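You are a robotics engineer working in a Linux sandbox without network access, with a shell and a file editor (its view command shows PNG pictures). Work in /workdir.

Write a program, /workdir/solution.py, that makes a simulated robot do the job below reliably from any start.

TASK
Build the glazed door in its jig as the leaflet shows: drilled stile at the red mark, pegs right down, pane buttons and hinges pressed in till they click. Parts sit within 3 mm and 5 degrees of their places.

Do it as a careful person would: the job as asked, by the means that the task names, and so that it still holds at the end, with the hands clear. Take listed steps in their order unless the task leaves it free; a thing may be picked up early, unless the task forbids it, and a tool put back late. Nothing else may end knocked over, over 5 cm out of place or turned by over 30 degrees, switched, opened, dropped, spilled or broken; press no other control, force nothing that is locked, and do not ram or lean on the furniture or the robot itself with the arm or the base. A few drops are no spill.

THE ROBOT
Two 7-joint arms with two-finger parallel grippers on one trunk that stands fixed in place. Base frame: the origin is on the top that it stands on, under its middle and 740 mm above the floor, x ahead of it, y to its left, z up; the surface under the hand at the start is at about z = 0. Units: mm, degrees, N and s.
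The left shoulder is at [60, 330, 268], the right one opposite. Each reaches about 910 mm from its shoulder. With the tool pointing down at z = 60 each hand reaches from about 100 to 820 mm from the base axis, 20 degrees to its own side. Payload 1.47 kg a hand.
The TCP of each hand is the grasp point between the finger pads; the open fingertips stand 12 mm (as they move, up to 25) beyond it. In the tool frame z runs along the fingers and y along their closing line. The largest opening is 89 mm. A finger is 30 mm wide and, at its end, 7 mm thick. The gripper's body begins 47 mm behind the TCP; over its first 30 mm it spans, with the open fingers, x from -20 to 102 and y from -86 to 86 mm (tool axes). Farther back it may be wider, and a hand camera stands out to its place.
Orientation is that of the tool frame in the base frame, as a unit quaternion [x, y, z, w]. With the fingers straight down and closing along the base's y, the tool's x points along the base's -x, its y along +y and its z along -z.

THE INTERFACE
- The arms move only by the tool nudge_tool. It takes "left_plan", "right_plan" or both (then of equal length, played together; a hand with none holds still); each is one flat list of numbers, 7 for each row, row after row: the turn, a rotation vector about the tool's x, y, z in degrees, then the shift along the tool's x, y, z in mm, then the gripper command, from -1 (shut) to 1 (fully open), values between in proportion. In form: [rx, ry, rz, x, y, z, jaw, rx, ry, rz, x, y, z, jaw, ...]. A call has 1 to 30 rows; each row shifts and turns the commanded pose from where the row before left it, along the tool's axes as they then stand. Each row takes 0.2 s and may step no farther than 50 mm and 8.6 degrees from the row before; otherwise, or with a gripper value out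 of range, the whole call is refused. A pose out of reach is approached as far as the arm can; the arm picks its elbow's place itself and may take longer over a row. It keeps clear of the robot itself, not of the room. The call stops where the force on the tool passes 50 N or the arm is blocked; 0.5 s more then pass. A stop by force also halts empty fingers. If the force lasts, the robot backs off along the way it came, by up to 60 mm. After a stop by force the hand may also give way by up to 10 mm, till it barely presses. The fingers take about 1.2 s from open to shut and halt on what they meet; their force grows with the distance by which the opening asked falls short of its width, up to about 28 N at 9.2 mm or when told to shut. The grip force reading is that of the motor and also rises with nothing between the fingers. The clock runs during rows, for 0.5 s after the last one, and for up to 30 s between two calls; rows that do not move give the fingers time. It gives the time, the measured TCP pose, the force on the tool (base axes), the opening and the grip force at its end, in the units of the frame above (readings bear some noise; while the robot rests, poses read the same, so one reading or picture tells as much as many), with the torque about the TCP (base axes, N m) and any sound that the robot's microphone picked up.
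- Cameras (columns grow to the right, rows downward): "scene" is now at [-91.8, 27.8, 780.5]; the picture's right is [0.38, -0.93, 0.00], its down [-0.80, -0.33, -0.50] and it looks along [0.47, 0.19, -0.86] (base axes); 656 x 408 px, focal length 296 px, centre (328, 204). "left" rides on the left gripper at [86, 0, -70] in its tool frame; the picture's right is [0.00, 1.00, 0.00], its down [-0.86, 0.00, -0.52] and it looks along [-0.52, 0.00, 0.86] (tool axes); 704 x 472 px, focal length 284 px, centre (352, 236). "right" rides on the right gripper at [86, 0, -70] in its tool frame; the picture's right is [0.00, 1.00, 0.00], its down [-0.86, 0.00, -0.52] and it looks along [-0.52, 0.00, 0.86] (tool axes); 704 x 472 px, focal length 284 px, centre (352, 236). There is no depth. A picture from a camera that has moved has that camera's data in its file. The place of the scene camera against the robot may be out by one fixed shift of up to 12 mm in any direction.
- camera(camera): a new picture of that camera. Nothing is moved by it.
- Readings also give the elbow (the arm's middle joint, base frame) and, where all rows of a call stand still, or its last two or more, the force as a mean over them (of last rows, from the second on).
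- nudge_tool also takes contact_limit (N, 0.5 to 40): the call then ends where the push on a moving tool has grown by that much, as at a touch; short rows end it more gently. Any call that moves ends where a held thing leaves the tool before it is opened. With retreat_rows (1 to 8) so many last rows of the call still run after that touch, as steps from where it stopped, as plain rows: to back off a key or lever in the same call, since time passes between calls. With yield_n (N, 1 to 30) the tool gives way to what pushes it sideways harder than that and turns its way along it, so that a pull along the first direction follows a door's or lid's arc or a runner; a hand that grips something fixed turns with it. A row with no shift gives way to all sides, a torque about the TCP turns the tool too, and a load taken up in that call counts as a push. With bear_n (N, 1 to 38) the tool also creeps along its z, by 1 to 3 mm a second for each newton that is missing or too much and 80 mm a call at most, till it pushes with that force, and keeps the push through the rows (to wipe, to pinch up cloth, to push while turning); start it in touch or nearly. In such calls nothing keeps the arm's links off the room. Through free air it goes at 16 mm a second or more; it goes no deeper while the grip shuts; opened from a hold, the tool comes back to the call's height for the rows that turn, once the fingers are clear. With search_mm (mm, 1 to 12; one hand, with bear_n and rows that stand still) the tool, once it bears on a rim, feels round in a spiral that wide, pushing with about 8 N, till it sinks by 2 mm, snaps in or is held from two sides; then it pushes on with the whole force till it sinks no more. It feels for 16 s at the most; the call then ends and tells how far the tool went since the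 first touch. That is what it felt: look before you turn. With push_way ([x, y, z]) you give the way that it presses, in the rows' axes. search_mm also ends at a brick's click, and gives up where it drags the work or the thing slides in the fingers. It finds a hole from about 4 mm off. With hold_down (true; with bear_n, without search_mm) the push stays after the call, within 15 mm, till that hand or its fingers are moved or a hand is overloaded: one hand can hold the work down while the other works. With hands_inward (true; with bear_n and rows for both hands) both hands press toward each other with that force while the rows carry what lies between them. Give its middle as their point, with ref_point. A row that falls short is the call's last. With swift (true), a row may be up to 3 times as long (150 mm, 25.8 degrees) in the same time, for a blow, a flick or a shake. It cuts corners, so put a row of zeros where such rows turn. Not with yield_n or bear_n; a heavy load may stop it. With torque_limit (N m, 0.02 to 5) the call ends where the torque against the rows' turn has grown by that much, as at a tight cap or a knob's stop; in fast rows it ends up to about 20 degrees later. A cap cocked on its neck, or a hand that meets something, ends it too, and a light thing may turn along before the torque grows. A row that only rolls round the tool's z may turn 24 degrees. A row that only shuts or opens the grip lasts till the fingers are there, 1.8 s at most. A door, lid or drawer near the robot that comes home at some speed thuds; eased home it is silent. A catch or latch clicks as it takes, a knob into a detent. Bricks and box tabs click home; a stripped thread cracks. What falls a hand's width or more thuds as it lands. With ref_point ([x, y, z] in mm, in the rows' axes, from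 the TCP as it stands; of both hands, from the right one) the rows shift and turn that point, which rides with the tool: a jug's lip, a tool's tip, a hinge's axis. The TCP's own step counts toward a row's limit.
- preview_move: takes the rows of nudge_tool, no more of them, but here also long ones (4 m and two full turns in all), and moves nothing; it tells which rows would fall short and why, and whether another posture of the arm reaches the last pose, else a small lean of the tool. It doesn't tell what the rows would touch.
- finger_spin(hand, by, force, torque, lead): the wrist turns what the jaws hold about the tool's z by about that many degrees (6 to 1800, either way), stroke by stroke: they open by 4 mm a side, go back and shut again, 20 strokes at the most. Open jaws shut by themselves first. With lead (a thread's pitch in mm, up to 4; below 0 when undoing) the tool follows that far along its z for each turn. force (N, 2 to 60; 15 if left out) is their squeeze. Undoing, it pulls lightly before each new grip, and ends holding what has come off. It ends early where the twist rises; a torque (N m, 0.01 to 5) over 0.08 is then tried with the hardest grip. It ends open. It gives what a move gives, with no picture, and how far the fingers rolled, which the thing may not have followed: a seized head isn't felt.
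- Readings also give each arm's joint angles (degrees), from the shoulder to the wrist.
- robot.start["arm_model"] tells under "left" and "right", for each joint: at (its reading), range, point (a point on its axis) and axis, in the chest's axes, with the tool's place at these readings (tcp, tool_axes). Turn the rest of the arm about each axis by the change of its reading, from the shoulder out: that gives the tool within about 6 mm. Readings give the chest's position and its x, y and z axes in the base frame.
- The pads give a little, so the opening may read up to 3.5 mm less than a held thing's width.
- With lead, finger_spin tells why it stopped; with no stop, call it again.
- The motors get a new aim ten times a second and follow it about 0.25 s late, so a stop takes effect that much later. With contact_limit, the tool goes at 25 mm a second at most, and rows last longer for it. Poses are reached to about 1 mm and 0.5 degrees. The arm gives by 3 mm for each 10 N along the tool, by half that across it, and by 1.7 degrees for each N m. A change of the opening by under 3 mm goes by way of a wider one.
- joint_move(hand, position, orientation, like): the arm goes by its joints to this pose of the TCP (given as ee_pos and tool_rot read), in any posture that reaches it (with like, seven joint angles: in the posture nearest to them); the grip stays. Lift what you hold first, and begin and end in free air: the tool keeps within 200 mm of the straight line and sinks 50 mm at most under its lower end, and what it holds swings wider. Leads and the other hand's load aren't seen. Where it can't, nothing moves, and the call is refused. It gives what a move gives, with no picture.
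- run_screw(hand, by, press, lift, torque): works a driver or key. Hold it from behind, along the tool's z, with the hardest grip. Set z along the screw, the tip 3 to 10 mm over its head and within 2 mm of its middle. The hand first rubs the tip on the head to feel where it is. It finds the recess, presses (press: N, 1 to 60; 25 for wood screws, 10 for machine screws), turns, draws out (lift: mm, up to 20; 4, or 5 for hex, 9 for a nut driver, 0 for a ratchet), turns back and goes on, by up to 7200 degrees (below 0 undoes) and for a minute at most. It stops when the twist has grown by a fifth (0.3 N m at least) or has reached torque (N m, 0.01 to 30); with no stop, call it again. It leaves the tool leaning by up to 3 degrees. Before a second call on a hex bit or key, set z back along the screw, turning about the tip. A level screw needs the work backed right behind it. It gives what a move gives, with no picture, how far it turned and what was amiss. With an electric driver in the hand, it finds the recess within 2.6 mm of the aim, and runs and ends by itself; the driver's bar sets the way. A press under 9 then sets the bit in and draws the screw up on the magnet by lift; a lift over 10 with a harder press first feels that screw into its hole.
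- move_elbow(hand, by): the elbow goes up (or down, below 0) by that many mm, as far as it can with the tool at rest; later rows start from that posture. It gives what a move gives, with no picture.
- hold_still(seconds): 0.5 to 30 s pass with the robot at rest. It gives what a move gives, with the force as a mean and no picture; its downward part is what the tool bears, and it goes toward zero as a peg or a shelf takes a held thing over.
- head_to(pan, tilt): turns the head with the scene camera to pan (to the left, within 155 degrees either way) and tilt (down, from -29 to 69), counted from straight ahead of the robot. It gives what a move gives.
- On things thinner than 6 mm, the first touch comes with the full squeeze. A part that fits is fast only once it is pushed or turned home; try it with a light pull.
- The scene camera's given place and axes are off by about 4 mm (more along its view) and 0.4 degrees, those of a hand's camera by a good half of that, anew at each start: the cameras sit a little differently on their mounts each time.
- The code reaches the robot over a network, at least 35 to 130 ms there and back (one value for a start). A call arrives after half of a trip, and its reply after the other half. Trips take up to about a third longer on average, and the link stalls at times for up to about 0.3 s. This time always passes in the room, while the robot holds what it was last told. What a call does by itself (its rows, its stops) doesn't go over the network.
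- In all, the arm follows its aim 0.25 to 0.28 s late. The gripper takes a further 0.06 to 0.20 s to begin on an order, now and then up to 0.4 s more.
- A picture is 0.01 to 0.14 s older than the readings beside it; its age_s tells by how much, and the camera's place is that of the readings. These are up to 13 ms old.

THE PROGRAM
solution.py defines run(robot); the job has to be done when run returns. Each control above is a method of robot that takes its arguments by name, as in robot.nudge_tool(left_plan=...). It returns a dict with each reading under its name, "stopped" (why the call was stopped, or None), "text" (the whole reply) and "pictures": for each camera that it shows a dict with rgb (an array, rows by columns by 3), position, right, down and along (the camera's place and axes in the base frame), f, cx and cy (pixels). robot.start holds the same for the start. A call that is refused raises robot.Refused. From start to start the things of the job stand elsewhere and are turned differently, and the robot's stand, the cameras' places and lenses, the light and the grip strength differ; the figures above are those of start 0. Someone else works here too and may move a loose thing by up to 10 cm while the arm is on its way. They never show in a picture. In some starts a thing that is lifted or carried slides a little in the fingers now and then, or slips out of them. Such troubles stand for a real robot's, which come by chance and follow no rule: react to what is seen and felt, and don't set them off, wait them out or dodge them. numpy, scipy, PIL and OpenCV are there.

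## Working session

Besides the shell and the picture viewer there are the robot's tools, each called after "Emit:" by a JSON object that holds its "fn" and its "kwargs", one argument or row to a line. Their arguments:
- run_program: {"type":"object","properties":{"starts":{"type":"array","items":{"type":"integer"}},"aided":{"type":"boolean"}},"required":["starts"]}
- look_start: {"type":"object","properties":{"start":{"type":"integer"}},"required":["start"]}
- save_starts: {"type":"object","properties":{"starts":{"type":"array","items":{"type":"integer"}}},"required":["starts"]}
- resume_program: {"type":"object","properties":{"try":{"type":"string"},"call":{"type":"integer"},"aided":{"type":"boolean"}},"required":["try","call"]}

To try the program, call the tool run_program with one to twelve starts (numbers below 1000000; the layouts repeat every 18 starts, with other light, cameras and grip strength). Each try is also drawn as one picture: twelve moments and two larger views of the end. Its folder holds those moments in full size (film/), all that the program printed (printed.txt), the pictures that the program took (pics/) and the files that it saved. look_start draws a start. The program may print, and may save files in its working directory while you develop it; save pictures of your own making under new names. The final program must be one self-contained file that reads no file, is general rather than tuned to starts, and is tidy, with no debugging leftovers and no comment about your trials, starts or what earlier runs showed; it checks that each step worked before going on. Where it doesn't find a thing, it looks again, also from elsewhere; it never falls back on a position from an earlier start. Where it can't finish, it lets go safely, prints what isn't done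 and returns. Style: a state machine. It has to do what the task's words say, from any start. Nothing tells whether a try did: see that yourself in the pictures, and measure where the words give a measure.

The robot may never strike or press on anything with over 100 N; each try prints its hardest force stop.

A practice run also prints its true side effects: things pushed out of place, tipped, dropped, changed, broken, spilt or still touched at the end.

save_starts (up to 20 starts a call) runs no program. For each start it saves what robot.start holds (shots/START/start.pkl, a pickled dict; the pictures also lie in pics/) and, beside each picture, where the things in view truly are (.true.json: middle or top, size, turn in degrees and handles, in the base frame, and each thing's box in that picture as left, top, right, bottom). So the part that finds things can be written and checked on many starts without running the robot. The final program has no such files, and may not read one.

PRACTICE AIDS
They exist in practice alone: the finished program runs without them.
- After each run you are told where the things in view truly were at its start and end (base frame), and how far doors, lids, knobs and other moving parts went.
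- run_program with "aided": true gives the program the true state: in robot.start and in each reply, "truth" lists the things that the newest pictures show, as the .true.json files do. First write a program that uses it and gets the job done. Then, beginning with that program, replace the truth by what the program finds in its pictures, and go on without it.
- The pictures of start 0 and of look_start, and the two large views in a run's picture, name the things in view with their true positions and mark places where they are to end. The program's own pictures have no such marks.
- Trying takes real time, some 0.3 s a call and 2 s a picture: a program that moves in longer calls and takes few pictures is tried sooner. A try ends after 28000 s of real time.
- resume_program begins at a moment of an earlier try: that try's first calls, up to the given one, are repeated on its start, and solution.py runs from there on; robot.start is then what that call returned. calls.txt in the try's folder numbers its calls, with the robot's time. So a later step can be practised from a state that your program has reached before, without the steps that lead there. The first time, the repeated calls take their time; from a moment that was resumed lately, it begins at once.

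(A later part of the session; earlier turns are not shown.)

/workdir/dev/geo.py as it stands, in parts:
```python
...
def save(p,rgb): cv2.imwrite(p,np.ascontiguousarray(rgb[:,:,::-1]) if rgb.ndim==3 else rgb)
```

Emit:
{"fn": "run_program", "kwargs": {
  "starts": [126,127,128,129,130,131,132,133,134,135,136,137],
  "aided": false
}}

```text
start 126: the program ran to its end; ended at 835 s after 731 calls; force stops 0; side effects: none; picture: runs/054_start126/film.png
truly, at the start (base frame, mm): drilled hinge stile middle [296.0, 327.0, 9.0], turned -177.0 degrees; plain stile middle [363.0, 404.0, 9.0], turned 0.0 degrees; door rail middle [222.0, 564.0, 9.0], turned 7.0 degrees; long glazing bar middle [505.0, -135.0, 9.0], turned -178.0 degrees; short glazing bar middle [593.0, -226.0, 9.0], turned 7.0 degrees; corner peg middle [490.0, 257.0, 21.0], turned -90.0 degrees; frosted pane middle [244.0, -144.0, 16.0], turned -94.0 degrees; corner peg middle [490.0, 215.0, 21.0], turned -90.0 degrees; frosted pane middle [241.0, -271.0, 16.0], turned -90.0 degrees; corner peg middle [490.0, 173.0, 21.0], turned -90.0 degrees; frosted pane middle [323.0, -132.0, 16.0], turned -92.0 degrees; corner peg middle [490.0, 131.0, 21.0], turned -90.0 degrees; frosted pane middle [317.0, -264.0, 16.0], turned -87.0 degrees; pane button middle [490.0, 89.0, 17.0], turned -90.0 degrees; pane button middle [467.0, 48.0, 10.0], turned 4.0 degrees; pane button middle [467.0, 3.0, 10.0], turned -109.0 degrees
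truly, at the end (base frame, mm): drilled hinge stile middle [407.0, 110.0, 21.0], turned -90.0 degrees; plain stile middle [253.0, 110.0, 21.0], turned 90.0 degrees; door rail middle [330.0, 227.0, 21.0], turned 0.0 degrees; door rail middle [330.0, -7.0, 21.0], turned -180.0 degrees; long glazing bar middle [330.0, 111.0, 21.0], turned 90.0 degrees; short glazing bar middle [330.0, 111.0, 21.0], turned 0.0 degrees; corner peg middle [250.0, 230.0, 29.0], turned -56.0 degrees; frosted pane middle [363.0, 57.0, 27.0], turned -90.0 degrees; corner peg middle [410.0, 230.0, 29.0], turned -56.0 degrees; frosted pane middle [299.0, 59.0, 27.0], turned -90.0 degrees; corner peg middle [250.0, -10.0, 29.0], turned -102.0 degrees; frosted pane middle [363.0, 163.0, 27.0], turned -90.0 degrees; corner peg middle [410.0, -10.0, 29.0], turned -102.0 degrees; frosted pane middle [298.0, 162.0, 27.0], turned -90.0 degrees; pane button middle [362.0, 217.0, 33.0], turned -43.0 degrees; pane button middle [298.0, 217.0, 33.0], turned 3.0 degrees

start 127: the program ran to its end; ended at 955 s after 824 calls; force stops 0; side effects: none; picture: runs/054_start127/film.png
truly, at the start (base frame, mm): drilled hinge stile middle [272.0, 266.0, 9.0], turned 0.0 degrees; plain stile middle [293.0, 344.0, 9.0], turned -1.0 degrees; door rail middle [158.0, 442.0, 9.0], turned -9.0 degrees; door rail middle [433.0, 632.0, 9.0], turned -174.0 degrees; long glazing bar middle [347.0, -231.0, 9.0], turned -84.0 degrees; short glazing bar middle [471.0, -236.0, 9.0], turned 34.0 degrees; corner peg middle [440.0, 207.0, 21.0], turned -90.0 degrees; frosted pane middle [191.0, -189.0, 16.0], turned -90.0 degrees; corner peg middle [440.0, 165.0, 21.0], turned -90.0 degrees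; frosted pane middle [189.0, -320.0, 16.0], turned -87.0 degrees; corner peg middle [440.0, 123.0, 21.0], turned -90.0 degrees; frosted pane middle [275.0, -193.0, 16.0], turned -87.0 degrees; corner peg middle [440.0, 81.0, 21.0], turned -90.0 degrees; frosted pane middle [264.0, -326.0, 16.0], turned -89.0 degrees; pane button middle [440.0, 39.0, 17.0], turned -90.0 degrees; pane button middle [440.0, -3.0, 17.0], turned -90.0 degrees
truly, at the end (base frame, mm): drilled hinge stile middle [357.0, 61.0, 21.0], turned -90.0 degrees; plain stile middle [203.0, 61.0, 21.0], turned 90.0 degrees; door rail middle [280.0, 178.0, 21.0], turned 0.0 degrees; door rail middle [280.0, -56.0, 21.0], turned 180.0 degrees; long glazing bar middle [280.0, 61.0, 21.0], turned -90.0 degrees; short glazing bar middle [280.0, 60.0, 21.0], turned -180.0 degrees; corner peg middle [200.0, 180.0, 29.0], turned -101.0 degrees; frosted pane middle [313.0, 8.0, 27.0], turned -90.0 degrees; corner peg middle [360.0, 180.0, 29.0], turned -124.0 degrees; frosted pane middle [249.0, 9.0, 27.0], turned 90.0 degrees; corner peg middle [200.0, -60.0, 29.0], turned -102.0 degrees; frosted pane middle [312.0, 112.0, 27.0], turned -90.0 degrees; corner peg middle [360.0, -60.0, 29.0], turned -101.0 degrees; frosted pane middle [248.0, 113.0, 27.0], turned -89.0 degrees; pane button middle [312.0, 168.0, 33.0], turned -115.0 degrees; pane button middle [248.0, 168.0, 33.0], turned -83.0 degrees
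pick: the rail isn't where it was
carry: the left arm was stopped on its way: stopped in row 18 (left hand): the held thing left the tool; the commanded pose is now the measured one
carry: the pane button isn't in the fingers as it should be

start 128: the program ran to its end; ended at 882 s after 735 calls; force stops 0; side effects: none; picture: runs/054_start128/film.png
truly, at the start (base frame, mm): drilled hinge stile middle [274.0, 267.0, 9.0], turned 0.0 degrees; plain stile middle [324.0, 337.0, 9.0], turned 0.0 degrees; door rail middle [251.0, 411.0, 9.0], turned 5.0 degrees; door rail middle [306.0, 580.0, 9.0], turned 120.0 degrees; long glazing bar middle [351.0, -245.0, 9.0], turned -92.0 degrees; short glazing bar middle [402.0, -209.0, 9.0], turned -94.0 degrees; corner peg middle [440.0, 207.0, 21.0], turned -90.0 degrees; frosted pane middle [193.0, -183.0, 16.0], turned -95.0 degrees; corner peg middle [440.0, 165.0, 21.0], turned -90.0 degrees; frosted pane middle [204.0, -314.0, 16.0], turned -83.0 degrees; corner peg middle [440.0, 123.0, 21.0], turned -90.0 degrees; frosted pane middle [280.0, -184.0, 16.0], turned -93.0 degrees; corner peg middle [440.0, 81.0, 21.0], turned -90.0 degrees; frosted pane middle [280.0, -329.0, 16.0], turned -91.0 degrees; pane button middle [440.0, 39.0, 17.0], turned -90.0 degrees; pane button middle [440.0, -3.0, 17.0], turned -90.0 degrees
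truly, at the end (base frame, mm): drilled hinge stile middle [357.0, 60.0, 21.0], turned -90.0 degrees; plain stile middle [203.0, 60.0, 21.0], turned 90.0 degrees; door rail middle [280.0, 177.0, 21.0], turned 0.0 degrees; door rail middle [280.0, -57.0, 21.0], turned 180.0 degrees; long glazing bar middle [281.0, 60.0, 21.0], turned -90.0 degrees; short glazing bar middle [280.0, 60.0, 21.0], turned 0.0 degrees; corner peg middle [200.0, 180.0, 29.0], turned -101.0 degrees; frosted pane middle [312.0, 8.0, 27.0], turned -90.0 degrees; corner peg middle [360.0, 180.0, 29.0], turned -124.0 degrees; frosted pane middle [249.0, 112.0, 27.0], turned 90.0 degrees; corner peg middle [200.0, -60.0, 29.0], turned -101.0 degrees; frosted pane middle [312.0, 113.0, 27.0], turned -90.0 degrees; corner peg middle [360.0, -60.0, 29.0], turned -101.0 degrees; frosted pane middle [248.0, 7.0, 27.0], turned -90.0 degrees; pane button middle [312.0, 167.0, 33.0], turned -45.0 degrees; pane button middle [248.0, 167.0, 33.0], turned -78.0 degrees
carry: can't make out the rail in the fingers

start 129: the program ran to its end; ended at 1114 s after 1040 calls; force stops 0; side effects: none; picture: runs/054_start129/film.png
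truly, at the start (base frame, mm): drilled hinge stile middle [254.0, 262.0, 9.0], turned 3.0 degrees; plain stile middle [292.0, 351.0, 9.0], turned -2.0 degrees; door rail middle [240.0, 422.0, 9.0], turned -1.0 degrees; long glazing bar middle [358.0, -267.0, 9.0], turned -92.0 degrees; short glazing bar middle [517.0, -288.0, 9.0], turned -120.0 degrees; corner peg middle [440.0, 207.0, 21.0], turned -90.0 degrees; frosted pane middle [205.0, -181.0, 16.0], turned -90.0 degrees; corner peg middle [440.0, 165.0, 21.0], turned -90.0 degrees; frosted pane middle [207.0, -324.0, 16.0], turned -90.0 degrees; corner peg middle [440.0, 123.0, 21.0], turned -90.0 degrees; frosted pane middle [279.0, -189.0, 16.0], turned -90.0 degrees; corner peg middle [440.0, 81.0, 21.0], turned -90.0 degrees; frosted pane middle [282.0, -327.0, 16.0], turned -89.0 degrees; pane button middle [440.0, 39.0, 17.0], turned -90.0 degrees; pane button middle [414.0, -14.0, 10.0], turned 24.0 degrees; pane button middle [408.0, -54.0, 10.0], turned -119.0 degrees
truly, at the end (base frame, mm): drilled hinge stile middle [357.0, 61.0, 21.0], turned -90.0 degrees; plain stile middle [203.0, 60.0, 21.0], turned 90.0 degrees; door rail middle [280.0, 177.0, 21.0], turned 0.0 degrees; door rail middle [280.0, -57.0, 21.0], turned -180.0 degrees; long glazing bar middle [280.0, 60.0, 21.0], turned -90.0 degrees; short glazing bar middle [280.0, 61.0, 21.0], turned 0.0 degrees; corner peg middle [200.0, 180.0, 29.0], turned -101.0 degrees; frosted pane middle [312.0, 7.0, 27.0], turned -90.0 degrees; corner peg middle [360.0, 180.0, 29.0], turned -56.0 degrees; frosted pane middle [249.0, 112.0, 27.0], turned 90.0 degrees; corner peg middle [200.0, -60.0, 29.0], turned -101.0 degrees; frosted pane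 middle [312.0, 112.0, 27.0], turned -90.0 degrees; corner peg middle [360.0, -60.0, 29.0], turned -101.0 degrees; frosted pane middle [247.0, 8.0, 27.0], turned -90.0 degrees; pane button middle [312.0, 167.0, 33.0], turned -59.0 degrees; pane button middle [248.0, -47.0, 33.0], turned -108.0 degrees
carry: the right arm was stopped on its way: stopped in row 16 (right hand): the held thing left the tool; the commanded pose is now the measured one
carry: the left arm was stopped on its way: stopped (left hand): the held thing left the tool; the commanded pose is now the measured one

start 130: the program ran to its end; ended at 930 s after 554 calls; force stops 0; side effects: none; picture: runs/054_start130/film.png
truly, at the start (base frame, mm): drilled hinge stile middle [330.0, -131.0, 9.0], turned -132.0 degrees; plain stile middle [289.0, -70.0, 9.0], turned 45.0 degrees; door rail middle [198.0, -58.0, 9.0], turned 45.0 degrees; door rail middle [124.0, -36.0, 9.0], turned 46.0 degrees; long glazing bar middle [782.0, -654.0, 9.0], turned -131.0 degrees; short glazing bar middle [831.0, -402.0, 9.0], turned -47.0 degrees; corner peg middle [483.0, -73.0, 21.0], turned -45.0 degrees; frosted pane middle [583.0, -531.0, 16.0], turned -46.0 degrees; corner peg middle [513.0, -103.0, 21.0], turned -45.0 degrees; frosted pane middle [685.0, -606.0, 16.0], turned -42.0 degrees; corner peg middle [542.0, -132.0, 21.0], turned -45.0 degrees; frosted pane middle [649.0, -467.0, 16.0], turned -45.0 degrees; corner peg middle [572.0, -162.0, 21.0], turned -45.0 degrees; frosted pane middle [742.0, -560.0, 16.0], turned -45.0 degrees; pane button middle [602.0, -192.0, 17.0], turned -45.0 degrees; pane button middle [631.0, -221.0, 17.0], turned -45.0 degrees
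truly, at the end (base frame, mm): drilled hinge stile middle [528.0, -235.0, 21.0], turned -45.0 degrees; plain stile middle [419.0, -345.0, 21.0], turned 135.0 degrees; door rail middle [391.0, -207.0, 21.0], turned 45.0 degrees; door rail middle [557.0, -373.0, 21.0], turned -135.0 degrees; long glazing bar middle [474.0, -290.0, 21.0], turned -45.0 degrees; short glazing bar middle [474.0, -290.0, 21.0], turned -135.0 degrees; frosted pane middle [534.0, -304.0, 27.0], turned -45.0 degrees; frosted pane middle [415.0, -276.0, 27.0], turned -45.0 degrees; frosted pane middle [460.0, -230.0, 27.0], turned -45.0 degrees; frosted pane middle [489.0, -350.0, 27.0], turned -46.0 degrees; pane button middle [421.0, -191.0, 33.0], turned -1.0 degrees; pane button middle [375.0, -237.0, 33.0], turned 18.0 degrees; cup hinge middle [577.0, -274.0, 49.0], turned -45.0 degrees; cup hinge middle [489.0, -187.0, 49.0], turned -45.0 degrees
carry: can't make out the long bar in the fingers
carry: can't make out the long bar in the fingers

start 131: the program ran to its end; ended at 797 s after 602 calls; force stops 0; side effects: none; picture: runs/054_start131/film.png
truly, at the start (base frame, mm): drilled hinge stile middle [357.0, 317.0, 9.0], turned 180.0 degrees; plain stile middle [474.0, 402.0, 9.0], turned 0.0 degrees; door rail middle [219.0, 497.0, 9.0], turned 33.0 degrees; door rail middle [394.0, 624.0, 9.0], turned -66.0 degrees; long glazing bar middle [403.0, -220.0, 9.0], turned -89.0 degrees; short glazing bar middle [525.0, -310.0, 9.0], turned 101.0 degrees; corner peg middle [490.0, 257.0, 21.0], turned -90.0 degrees; frosted pane middle [247.0, -143.0, 16.0], turned -91.0 degrees; corner peg middle [490.0, 215.0, 21.0], turned -90.0 degrees;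 frosted pane middle [241.0, -277.0, 16.0], turned -97.0 degrees; corner peg middle [490.0, 173.0, 21.0], turned -90.0 degrees; frosted pane middle [329.0, -139.0, 16.0], turned -90.0 degrees; corner peg middle [490.0, 131.0, 21.0], turned -90.0 degrees; frosted pane middle [321.0, -263.0, 16.0], turned -88.0 degrees; pane button middle [490.0, 89.0, 17.0], turned -90.0 degrees; pane button middle [490.0, 47.0, 17.0], turned -90.0 degrees
truly, at the end (base frame, mm): drilled hinge stile middle [407.0, 110.0, 21.0], turned -90.0 degrees; plain stile middle [253.0, 111.0, 21.0], turned 90.0 degrees; door rail middle [330.0, 227.0, 21.0], turned 0.0 degrees; door rail middle [330.0, -7.0, 21.0], turned 180.0 degrees; long glazing bar middle [330.0, 110.0, 21.0], turned -90.0 degrees; short glazing bar middle [330.0, 110.0, 21.0], turned 180.0 degrees; corner peg middle [250.0, 230.0, 29.0], turned -56.0 degrees; frosted pane middle [363.0, 58.0, 27.0], turned -90.0 degrees; corner peg middle [410.0, 230.0, 29.0], turned -146.0 degrees; frosted pane middle [299.0, 57.0, 27.0], turned -90.0 degrees; corner peg middle [250.0, -10.0, 29.0], turned -101.0 degrees; frosted pane middle [362.0, 162.0, 27.0], turned -90.0 degrees; corner peg middle [410.0, -10.0, 29.0], turned -101.0 degrees; frosted pane middle [299.0, 162.0, 27.0], turned -90.0 degrees; pane button middle [362.0, 217.0, 33.0], turned -41.0 degrees; pane button middle [298.0, 218.0, 33.0], turned -44.0 degrees

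start 132: the program ran to its end; ended at 851 s after 641 calls; force stops 0; side effects: none; picture: runs/054_start132/film.png
truly, at the start (base frame, mm): drilled hinge stile middle [274.0, 332.0, 9.0], turned 0.0 degrees; plain stile middle [355.0, 396.0, 9.0], turned 0.0 degrees; door rail middle [353.0, 464.0, 9.0], turned -1.0 degrees; door rail middle [290.0, 558.0, 9.0], turned 1.0 degrees; long glazing bar middle [412.0, -252.0, 9.0], turned 94.0 degrees; short glazing bar middle [556.0, -181.0, 9.0], turned 48.0 degrees; corner peg middle [490.0, 257.0, 21.0], turned -90.0 degrees; frosted pane middle [245.0, -146.0, 16.0], turned -98.0 degrees; corner peg middle [490.0, 215.0, 21.0], turned -90.0 degrees; frosted pane middle [241.0, -271.0, 16.0], turned -90.0 degrees; corner peg middle [490.0, 173.0, 21.0], turned -90.0 degrees; frosted pane middle [329.0, -139.0, 16.0], turned -90.0 degrees; corner peg middle [490.0, 131.0, 21.0], turned -90.0 degrees; frosted pane middle [312.0, -271.0, 16.0], turned -87.0 degrees; pane button middle [490.0, 89.0, 17.0], turned -90.0 degrees; pane button middle [490.0, 47.0, 17.0], turned -90.0 degrees
truly, at the end (base frame, mm): drilled hinge stile middle [407.0, 110.0, 21.0], turned -90.0 degrees; plain stile middle [253.0, 110.0, 21.0], turned 90.0 degrees; door rail middle [330.0, 227.0, 21.0], turned 0.0 degrees; door rail middle [330.0, -7.0, 21.0], turned 180.0 degrees; long glazing bar middle [330.0, 110.0, 21.0], turned 90.0 degrees; short glazing bar middle [330.0, 110.0, 21.0], turned 180.0 degrees; corner peg middle [250.0, 230.0, 29.0], turned -56.0 degrees; frosted pane middle [363.0, 57.0, 27.0], turned -90.0 degrees; corner peg middle [410.0, 230.0, 29.0], turned -57.0 degrees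; frosted pane middle [299.0, 59.0, 27.0], turned -90.0 degrees; corner peg middle [250.0, -10.0, 29.0], turned -101.0 degrees; frosted pane middle [363.0, 162.0, 27.0], turned -91.0 degrees; corner peg middle [410.0, -10.0, 29.0], turned -101.0 degrees; frosted pane middle [299.0, 162.0, 27.0], turned -90.0 degrees; pane button middle [362.0, 217.0, 33.0], turned -91.0 degrees; pane button middle [298.0, 217.0, 33.0], turned -75.0 degrees
carry: the left arm was stopped on its way: stopped in row 14 (left hand): the held thing left the tool; the commanded pose is now the measured one
pick: the hinge isn't where it was

start 133: the program ran to its end; ended at 920 s after 552 calls; force stops 0; side effects: none; picture: runs/054_start133/film.png
truly, at the start (base frame, mm): drilled hinge stile middle [378.0, -159.0, 9.0], turned 45.0 degrees; plain stile middle [318.0, -97.0, 9.0], turned 47.0 degrees; door rail middle [100.0, -91.0, 9.0], turned -149.0 degrees; door rail middle [243.0, -444.0, 9.0], turned 143.0 degrees; long glazing bar middle [784.0, -482.0, 9.0], turned -56.0 degrees; short glazing bar middle [908.0, -353.0, 9.0], turned -178.0 degrees; corner peg middle [518.0, -108.0, 21.0], turned -45.0 degrees; frosted pane middle [623.0, -570.0, 16.0], turned -41.0 degrees; corner peg middle [548.0, -138.0, 21.0], turned -45.0 degrees; frosted pane middle [715.0, -659.0, 16.0], turned -44.0 degrees; corner peg middle [578.0, -168.0, 21.0], turned -45.0 degrees; frosted pane middle [679.0, -514.0, 16.0], turned -53.0 degrees; corner peg middle [607.0, -197.0, 21.0], turned -45.0 degrees; frosted pane middle [782.0, -602.0, 16.0], turned -51.0 degrees; pane button middle [621.0, -247.0, 10.0], turned -110.0 degrees; pane button middle [667.0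, -257.0, 17.0], turned -45.0 degrees
truly, at the end (base frame, mm): drilled hinge stile middle [564.0, -271.0, 21.0], turned -45.0 degrees; plain stile middle [454.0, -380.0, 21.0], turned 135.0 degrees; door rail middle [592.0, -409.0, 21.0], turned -135.0 degrees; door rail middle [426.0, -243.0, 21.0], turned 45.0 degrees; long glazing bar middle [509.0, -326.0, 21.0], turned -45.0 degrees; short glazing bar middle [509.0, -325.0, 21.0], turned 45.0 degrees; frosted pane middle [570.0, -340.0, 27.0], turned -45.0 degrees; frosted pane middle [450.0, -311.0, 27.0], turned -45.0 degrees; frosted pane middle [496.0, -266.0, 27.0], turned -45.0 degrees; frosted pane middle [525.0, -385.0, 27.0], turned -45.0 degrees; pane button middle [562.0, -424.0, 33.0], turned -82.0 degrees; pane button middle [456.0, -227.0, 33.0], turned 15.0 degrees; pane button middle [607.0, -379.0, 33.0], turned -31.0 degrees; pane button middle [410.0, -272.0, 33.0], turned 30.0 degrees; cup hinge middle [612.0, -310.0, 49.0], turned -45.0 degrees; cup hinge middle [525.0, -222.0, 49.0], turned -45.0 degrees

start 134: the program ran to its end; ended at 822 s after 607 calls; force stops 0; side effects: none; picture: runs/054_start134/film.png
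truly, at the start (base frame, mm): drilled hinge stile middle [307.0, 320.0, 9.0], turned -2.0 degrees; plain stile middle [270.0, 390.0, 9.0], turned 178.0 degrees; door rail middle [328.0, 463.0, 9.0], turned 2.0 degrees; door rail middle [331.0, 571.0, 9.0], turned 171.0 degrees; long glazing bar middle [456.0, -236.0, 9.0], turned -91.0 degrees; short glazing bar middle [540.0, -211.0, 9.0], turned -128.0 degrees; corner peg middle [490.0, 257.0, 21.0], turned -90.0 degrees; frosted pane middle [241.0, -139.0, 16.0], turned -90.0 degrees; corner peg middle [490.0, 215.0, 21.0], turned -90.0 degrees; frosted pane middle [240.0, -266.0, 16.0], turned -87.0 degrees; corner peg middle [490.0, 173.0, 21.0], turned -90.0 degrees; frosted pane middle [329.0, -139.0, 16.0], turned -90.0 degrees; corner peg middle [490.0, 131.0, 21.0], turned -90.0 degrees; frosted pane middle [329.0, -271.0, 16.0], turned -90.0 degrees; pane button middle [490.0, 89.0, 17.0], turned -90.0 degrees; pane button middle [490.0, 47.0, 17.0], turned -90.0 degrees
truly, at the end (base frame, mm): drilled hinge stile middle [407.0, 110.0, 21.0], turned -90.0 degrees; plain stile middle [253.0, 110.0, 21.0], turned 90.0 degrees; door rail middle [330.0, 227.0, 21.0], turned 0.0 degrees; door rail middle [330.0, -7.0, 21.0], turned -180.0 degrees; long glazing bar middle [330.0, 110.0, 21.0], turned -90.0 degrees; short glazing bar middle [330.0, 110.0, 21.0], turned -180.0 degrees; corner peg middle [250.0, 230.0, 29.0], turned -56.0 degrees; frosted pane middle [363.0, 58.0, 27.0], turned -90.0 degrees; corner peg middle [410.0, 230.0, 29.0], turned -125.0 degrees; frosted pane middle [298.0, 162.0, 27.0], turned -90.0 degrees; corner peg middle [250.0, -10.0, 29.0], turned -102.0 degrees; frosted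 pane middle [363.0, 162.0, 27.0], turned -90.0 degrees; corner peg middle [410.0, -10.0, 29.0], turned -101.0 degrees; frosted pane middle [299.0, 58.0, 27.0], turned -89.0 degrees; pane button middle [362.0, 217.0, 33.0], turned -76.0 degrees; pane button middle [298.0, 217.0, 33.0], turned -76.0 degrees
pick: the plain stile isn't where it was

start 135: the program ran to its end; ended at 887 s after 721 calls; force stops 0; side effects: none; picture: runs/054_start135/film.png
truly, at the start (base frame, mm): drilled hinge stile middle [305.0, 270.0, 9.0], turned 0.0 degrees; plain stile middle [293.0, 339.0, 9.0], turned 2.0 degrees; door rail middle [326.0, 445.0, 9.0], turned 2.0 degrees; door rail middle [274.0, 616.0, 9.0], turned 138.0 degrees; long glazing bar middle [458.0, -287.0, 9.0], turned 122.0 degrees; short glazing bar middle [354.0, -278.0, 9.0], turned 91.0 degrees; corner peg middle [440.0, 207.0, 21.0], turned -90.0 degrees; frosted pane middle [187.0, -182.0, 16.0], turned -89.0 degrees; corner peg middle [440.0, 165.0, 21.0], turned -90.0 degrees; frosted pane middle [202.0, -316.0, 16.0], turned -88.0 degrees; corner peg middle [440.0, 123.0, 21.0], turned -90.0 degrees; frosted pane middle [266.0, -184.0, 16.0], turned -95.0 degrees; corner peg middle [440.0, 81.0, 21.0], turned -90.0 degrees; frosted pane middle [279.0, -321.0, 16.0], turned -90.0 degrees; pane button middle [440.0, 39.0, 17.0], turned -90.0 degrees; pane button middle [440.0, -3.0, 17.0], turned -90.0 degrees
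truly, at the end (base frame, mm): drilled hinge stile middle [357.0, 60.0, 21.0], turned -90.0 degrees; plain stile middle [203.0, 60.0, 21.0], turned 90.0 degrees; door rail middle [280.0, 177.0, 21.0], turned 0.0 degrees; door rail middle [280.0, -57.0, 21.0], turned 180.0 degrees; long glazing bar middle [280.0, 60.0, 21.0], turned -90.0 degrees; short glazing bar middle [280.0, 60.0, 21.0], turned 180.0 degrees; corner peg middle [200.0, 180.0, 29.0], turned -101.0 degrees; frosted pane middle [312.0, 8.0, 27.0], turned -90.0 degrees; corner peg middle [360.0, 180.0, 29.0], turned -79.0 degrees; frosted pane middle [248.0, 111.0, 27.0], turned 90.0 degrees; corner peg middle [200.0, -60.0, 29.0], turned -124.0 degrees; frosted pane middle [312.0, 112.0, 27.0], turned -90.0 degrees; corner peg middle [360.0, -60.0, 29.0], turned -101.0 degrees; frosted pane middle [249.0, 8.0, 27.0], turned -90.0 degrees; pane button middle [312.0, 167.0, 33.0], turned -59.0 degrees; pane button middle [248.0, 167.0, 33.0], turned -75.0 degrees
carry: the left arm was stopped on its way: stopped in row 19 (left hand): the held thing left the tool; the commanded pose is now the measured one

start 136: the program ran to its end; ended at 901 s after 686 calls; force stops 0; side effects: none; picture: runs/054_start136/film.png
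truly, at the start (base frame, mm): drilled hinge stile middle [318.0, 213.0, 9.0], turned -3.0 degrees; plain stile middle [288.0, 298.0, 9.0], turned 2.0 degrees; door rail middle [319.0, 377.0, 9.0], turned 0.0 degrees; door rail middle [397.0, 541.0, 9.0], turned -108.0 degrees; long glazing bar middle [400.0, -313.0, 9.0], turned -89.0 degrees; short glazing bar middle [532.0, -311.0, 9.0], turned 81.0 degrees; corner peg middle [490.0, 157.0, 21.0], turned -90.0 degrees; frosted pane middle [239.0, -245.0, 16.0], turned -94.0 degrees; corner peg middle [490.0, 115.0, 21.0], turned -90.0 degrees; frosted pane middle [239.0, -362.0, 16.0], turned -87.0 degrees; corner peg middle [490.0, 73.0, 21.0], turned -90.0 degrees; frosted pane middle [327.0, -244.0, 16.0], turned -96.0 degrees; corner peg middle [490.0, 31.0, 21.0], turned -90.0 degrees; frosted pane middle [327.0, -379.0, 16.0], turned -93.0 degrees; pane button middle [465.0, -11.0, 12.0], turned 85.0 degrees; pane button middle [490.0, -53.0, 17.0], turned -90.0 degrees
truly, at the end (base frame, mm): drilled hinge stile middle [407.0, 11.0, 21.0], turned -90.0 degrees; plain stile middle [253.0, 10.0, 21.0], turned 90.0 degrees; door rail middle [330.0, 127.0, 21.0], turned 0.0 degrees; door rail middle [330.0, -107.0, 21.0], turned -180.0 degrees; long glazing bar middle [330.0, 10.0, 21.0], turned -90.0 degrees; short glazing bar middle [330.0, 10.0, 21.0], turned -180.0 degrees; corner peg middle [250.0, 130.0, 29.0], turned -79.0 degrees; frosted pane middle [363.0, -43.0, 27.0], turned -90.0 degrees; corner peg middle [410.0, 130.0, 29.0], turned -101.0 degrees; frosted pane middle [299.0, 62.0, 27.0], turned -90.0 degrees; corner peg middle [250.0, -110.0, 29.0], turned -101.0 degrees; frosted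 pane middle [362.0, 63.0, 27.0], turned -91.0 degrees; corner peg middle [410.0, -110.0, 29.0], turned -101.0 degrees; frosted pane middle [297.0, -43.0, 27.0], turned -90.0 degrees; pane button middle [298.0, -97.0, 33.0], turned 51.0 degrees; pane button middle [362.0, 118.0, 33.0], turned -45.0 degrees

start 137: the program ran to its end; ended at 878 s after 699 calls; force stops 0; side effects: none; picture: runs/054_start137/film.png
truly, at the start (base frame, mm): drilled hinge stile middle [288.0, 282.0, 9.0], turned 180.0 degrees; plain stile middle [295.0, 353.0, 9.0], turned 3.0 degrees; door rail middle [292.0, 428.0, 9.0], turned 1.0 degrees; door rail middle [162.0, 512.0, 9.0], turned 12.0 degrees; long glazing bar middle [354.0, -267.0, 9.0], turned -85.0 degrees; short glazing bar middle [458.0, -283.0, 9.0], turned 128.0 degrees; corner peg middle [440.0, 207.0, 21.0], turned -90.0 degrees; frosted pane middle [202.0, -194.0, 16.0], turned -93.0 degrees; corner peg middle [440.0, 165.0, 21.0], turned -90.0 degrees; frosted pane middle [197.0, -318.0, 16.0], turned -87.0 degrees; corner peg middle [440.0, 123.0, 21.0], turned -90.0 degrees; frosted pane middle [279.0, -189.0, 16.0], turned -90.0 degrees; corner peg middle [440.0, 81.0, 21.0], turned -90.0 degrees; frosted pane middle [281.0, -320.0, 16.0], turned -90.0 degrees; pane button middle [440.0, 39.0, 17.0], turned -90.0 degrees; pane button middle [440.0, -3.0, 17.0], turned -90.0 degrees
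truly, at the end (base frame, mm): drilled hinge stile middle [357.0, 60.0, 21.0], turned -90.0 degrees; plain stile middle [203.0, 60.0, 21.0], turned 90.0 degrees; door rail middle [280.0, 177.0, 21.0], turned 0.0 degrees; door rail middle [280.0, -57.0, 21.0], turned 180.0 degrees; long glazing bar middle [280.0, 60.0, 21.0], turned -90.0 degrees; short glazing bar middle [279.0, 60.0, 21.0], turned -180.0 degrees; corner peg middle [200.0, 180.0, 29.0], turned -102.0 degrees; frosted pane middle [311.0, 7.0, 27.0], turned -90.0 degrees; corner peg middle [360.0, 180.0, 29.0], turned -80.0 degrees; frosted pane middle [248.0, 7.0, 27.0], turned 90.0 degrees; corner peg middle [200.0, -60.0, 29.0], turned -101.0 degrees; frosted pane middle [312.0, 112.0, 27.0], turned -90.0 degrees; corner peg middle [360.0, -60.0, 29.0], turned -102.0 degrees; frosted pane middle [248.0, 112.0, 27.0], turned -90.0 degrees; pane button middle [312.0, 167.0, 33.0], turned -59.0 degrees; pane button middle [248.0, 167.0, 33.0], turned -74.0 degrees
carry: the left arm was stopped on its way: stopped in row 13 (left hand): the held thing left the tool; the commanded pose is now the measured one
```

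```bash
cd /workdir && cp solution.py final_054.py && ls runs/054_start126 runs/054_start126/film && ls runs/054_start126/pics | tail -6 && for s in $(seq 126 137); do echo -n "$s: clicks "; grep -c -i click runs/054_start$s/calls.txt; done; tail -3 runs/054_start126/calls.txt | cut -c1-200
```

```text
runs/054_start126:
calls.txt
film
film.png
pics
printed.txt
solution.py

runs/054_start126/film:
00_0s.png
01_26s.png
02_67s.png
03_100s.png
04_150s.png
05_191s.png
06_278s.png
07_346s.png
08_476s.png
09_591s.png
10_767s.png
11_835s.png
772_left.json
772_left.png
774_left.json
774_left.png
780_left.json
780_left.png
126: clicks 0
127: clicks 0
128: clicks 0
129: clicks 0
130: clicks 0
131: clicks 0
132: clicks 0
133: clicks 0
134: clicks 0
135: clicks 0
136: clicks 0
137: clicks 0
729 832.7 s nudge_tool
730 832.8 s camera
731 835.4 s joint_move
```

View /workdir/runs/054_start129/film.png

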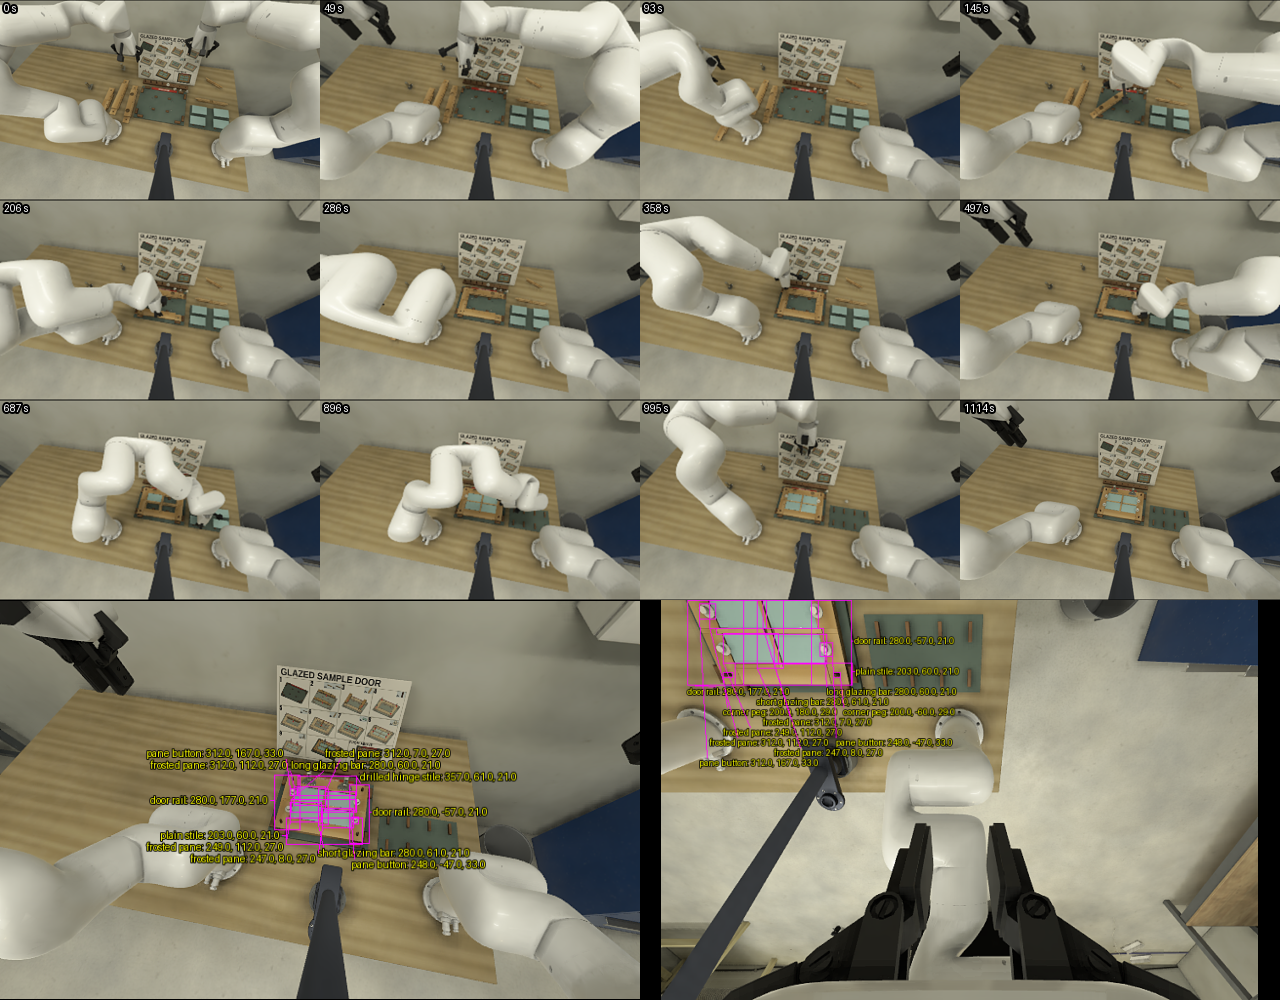

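```bash
cd /workdir && cat > dev/ends.py <<'E'
import sys,glob,json
from PIL import Image, ImageDraw
run=sys.argv[1]; back=int(sys.argv[2])
ds=sorted(glob.glob(f'runs/{run}_start*'))
W,H=528,354
for part in range(0,len(ds),6):
    m=Image.new('RGB',(W*3,H*2))
    for i,d in enumerate(ds[part:part+6]):
        ps=sorted(glob.glob(d+'/pics/*.png'),key=lambda p:int(p.split('/')[-1].split('_')[0]))
        im=Image.open(ps[-back]).convert('RGB').resize((W,H),Image.LANCZOS)
        ImageDraw.Draw(im).text((4,4),d.split('_')[-1]+' '+ps[-back].split('/')[-1],fill=(255,0,0))
        m.paste(im,((i%3)*W,(i//3)*H))
    m.save(f'/tmp/ends_{part//6}.png')
E
python3 dev/ends.py 054 1; grep -n "def " solution.py | sed -n '/def run\|def review\|def check/p'; grep -n "class Job" solution.py
```

```text
2183:    def check(self):
2255:def run(robot):
1848:class Job:
```

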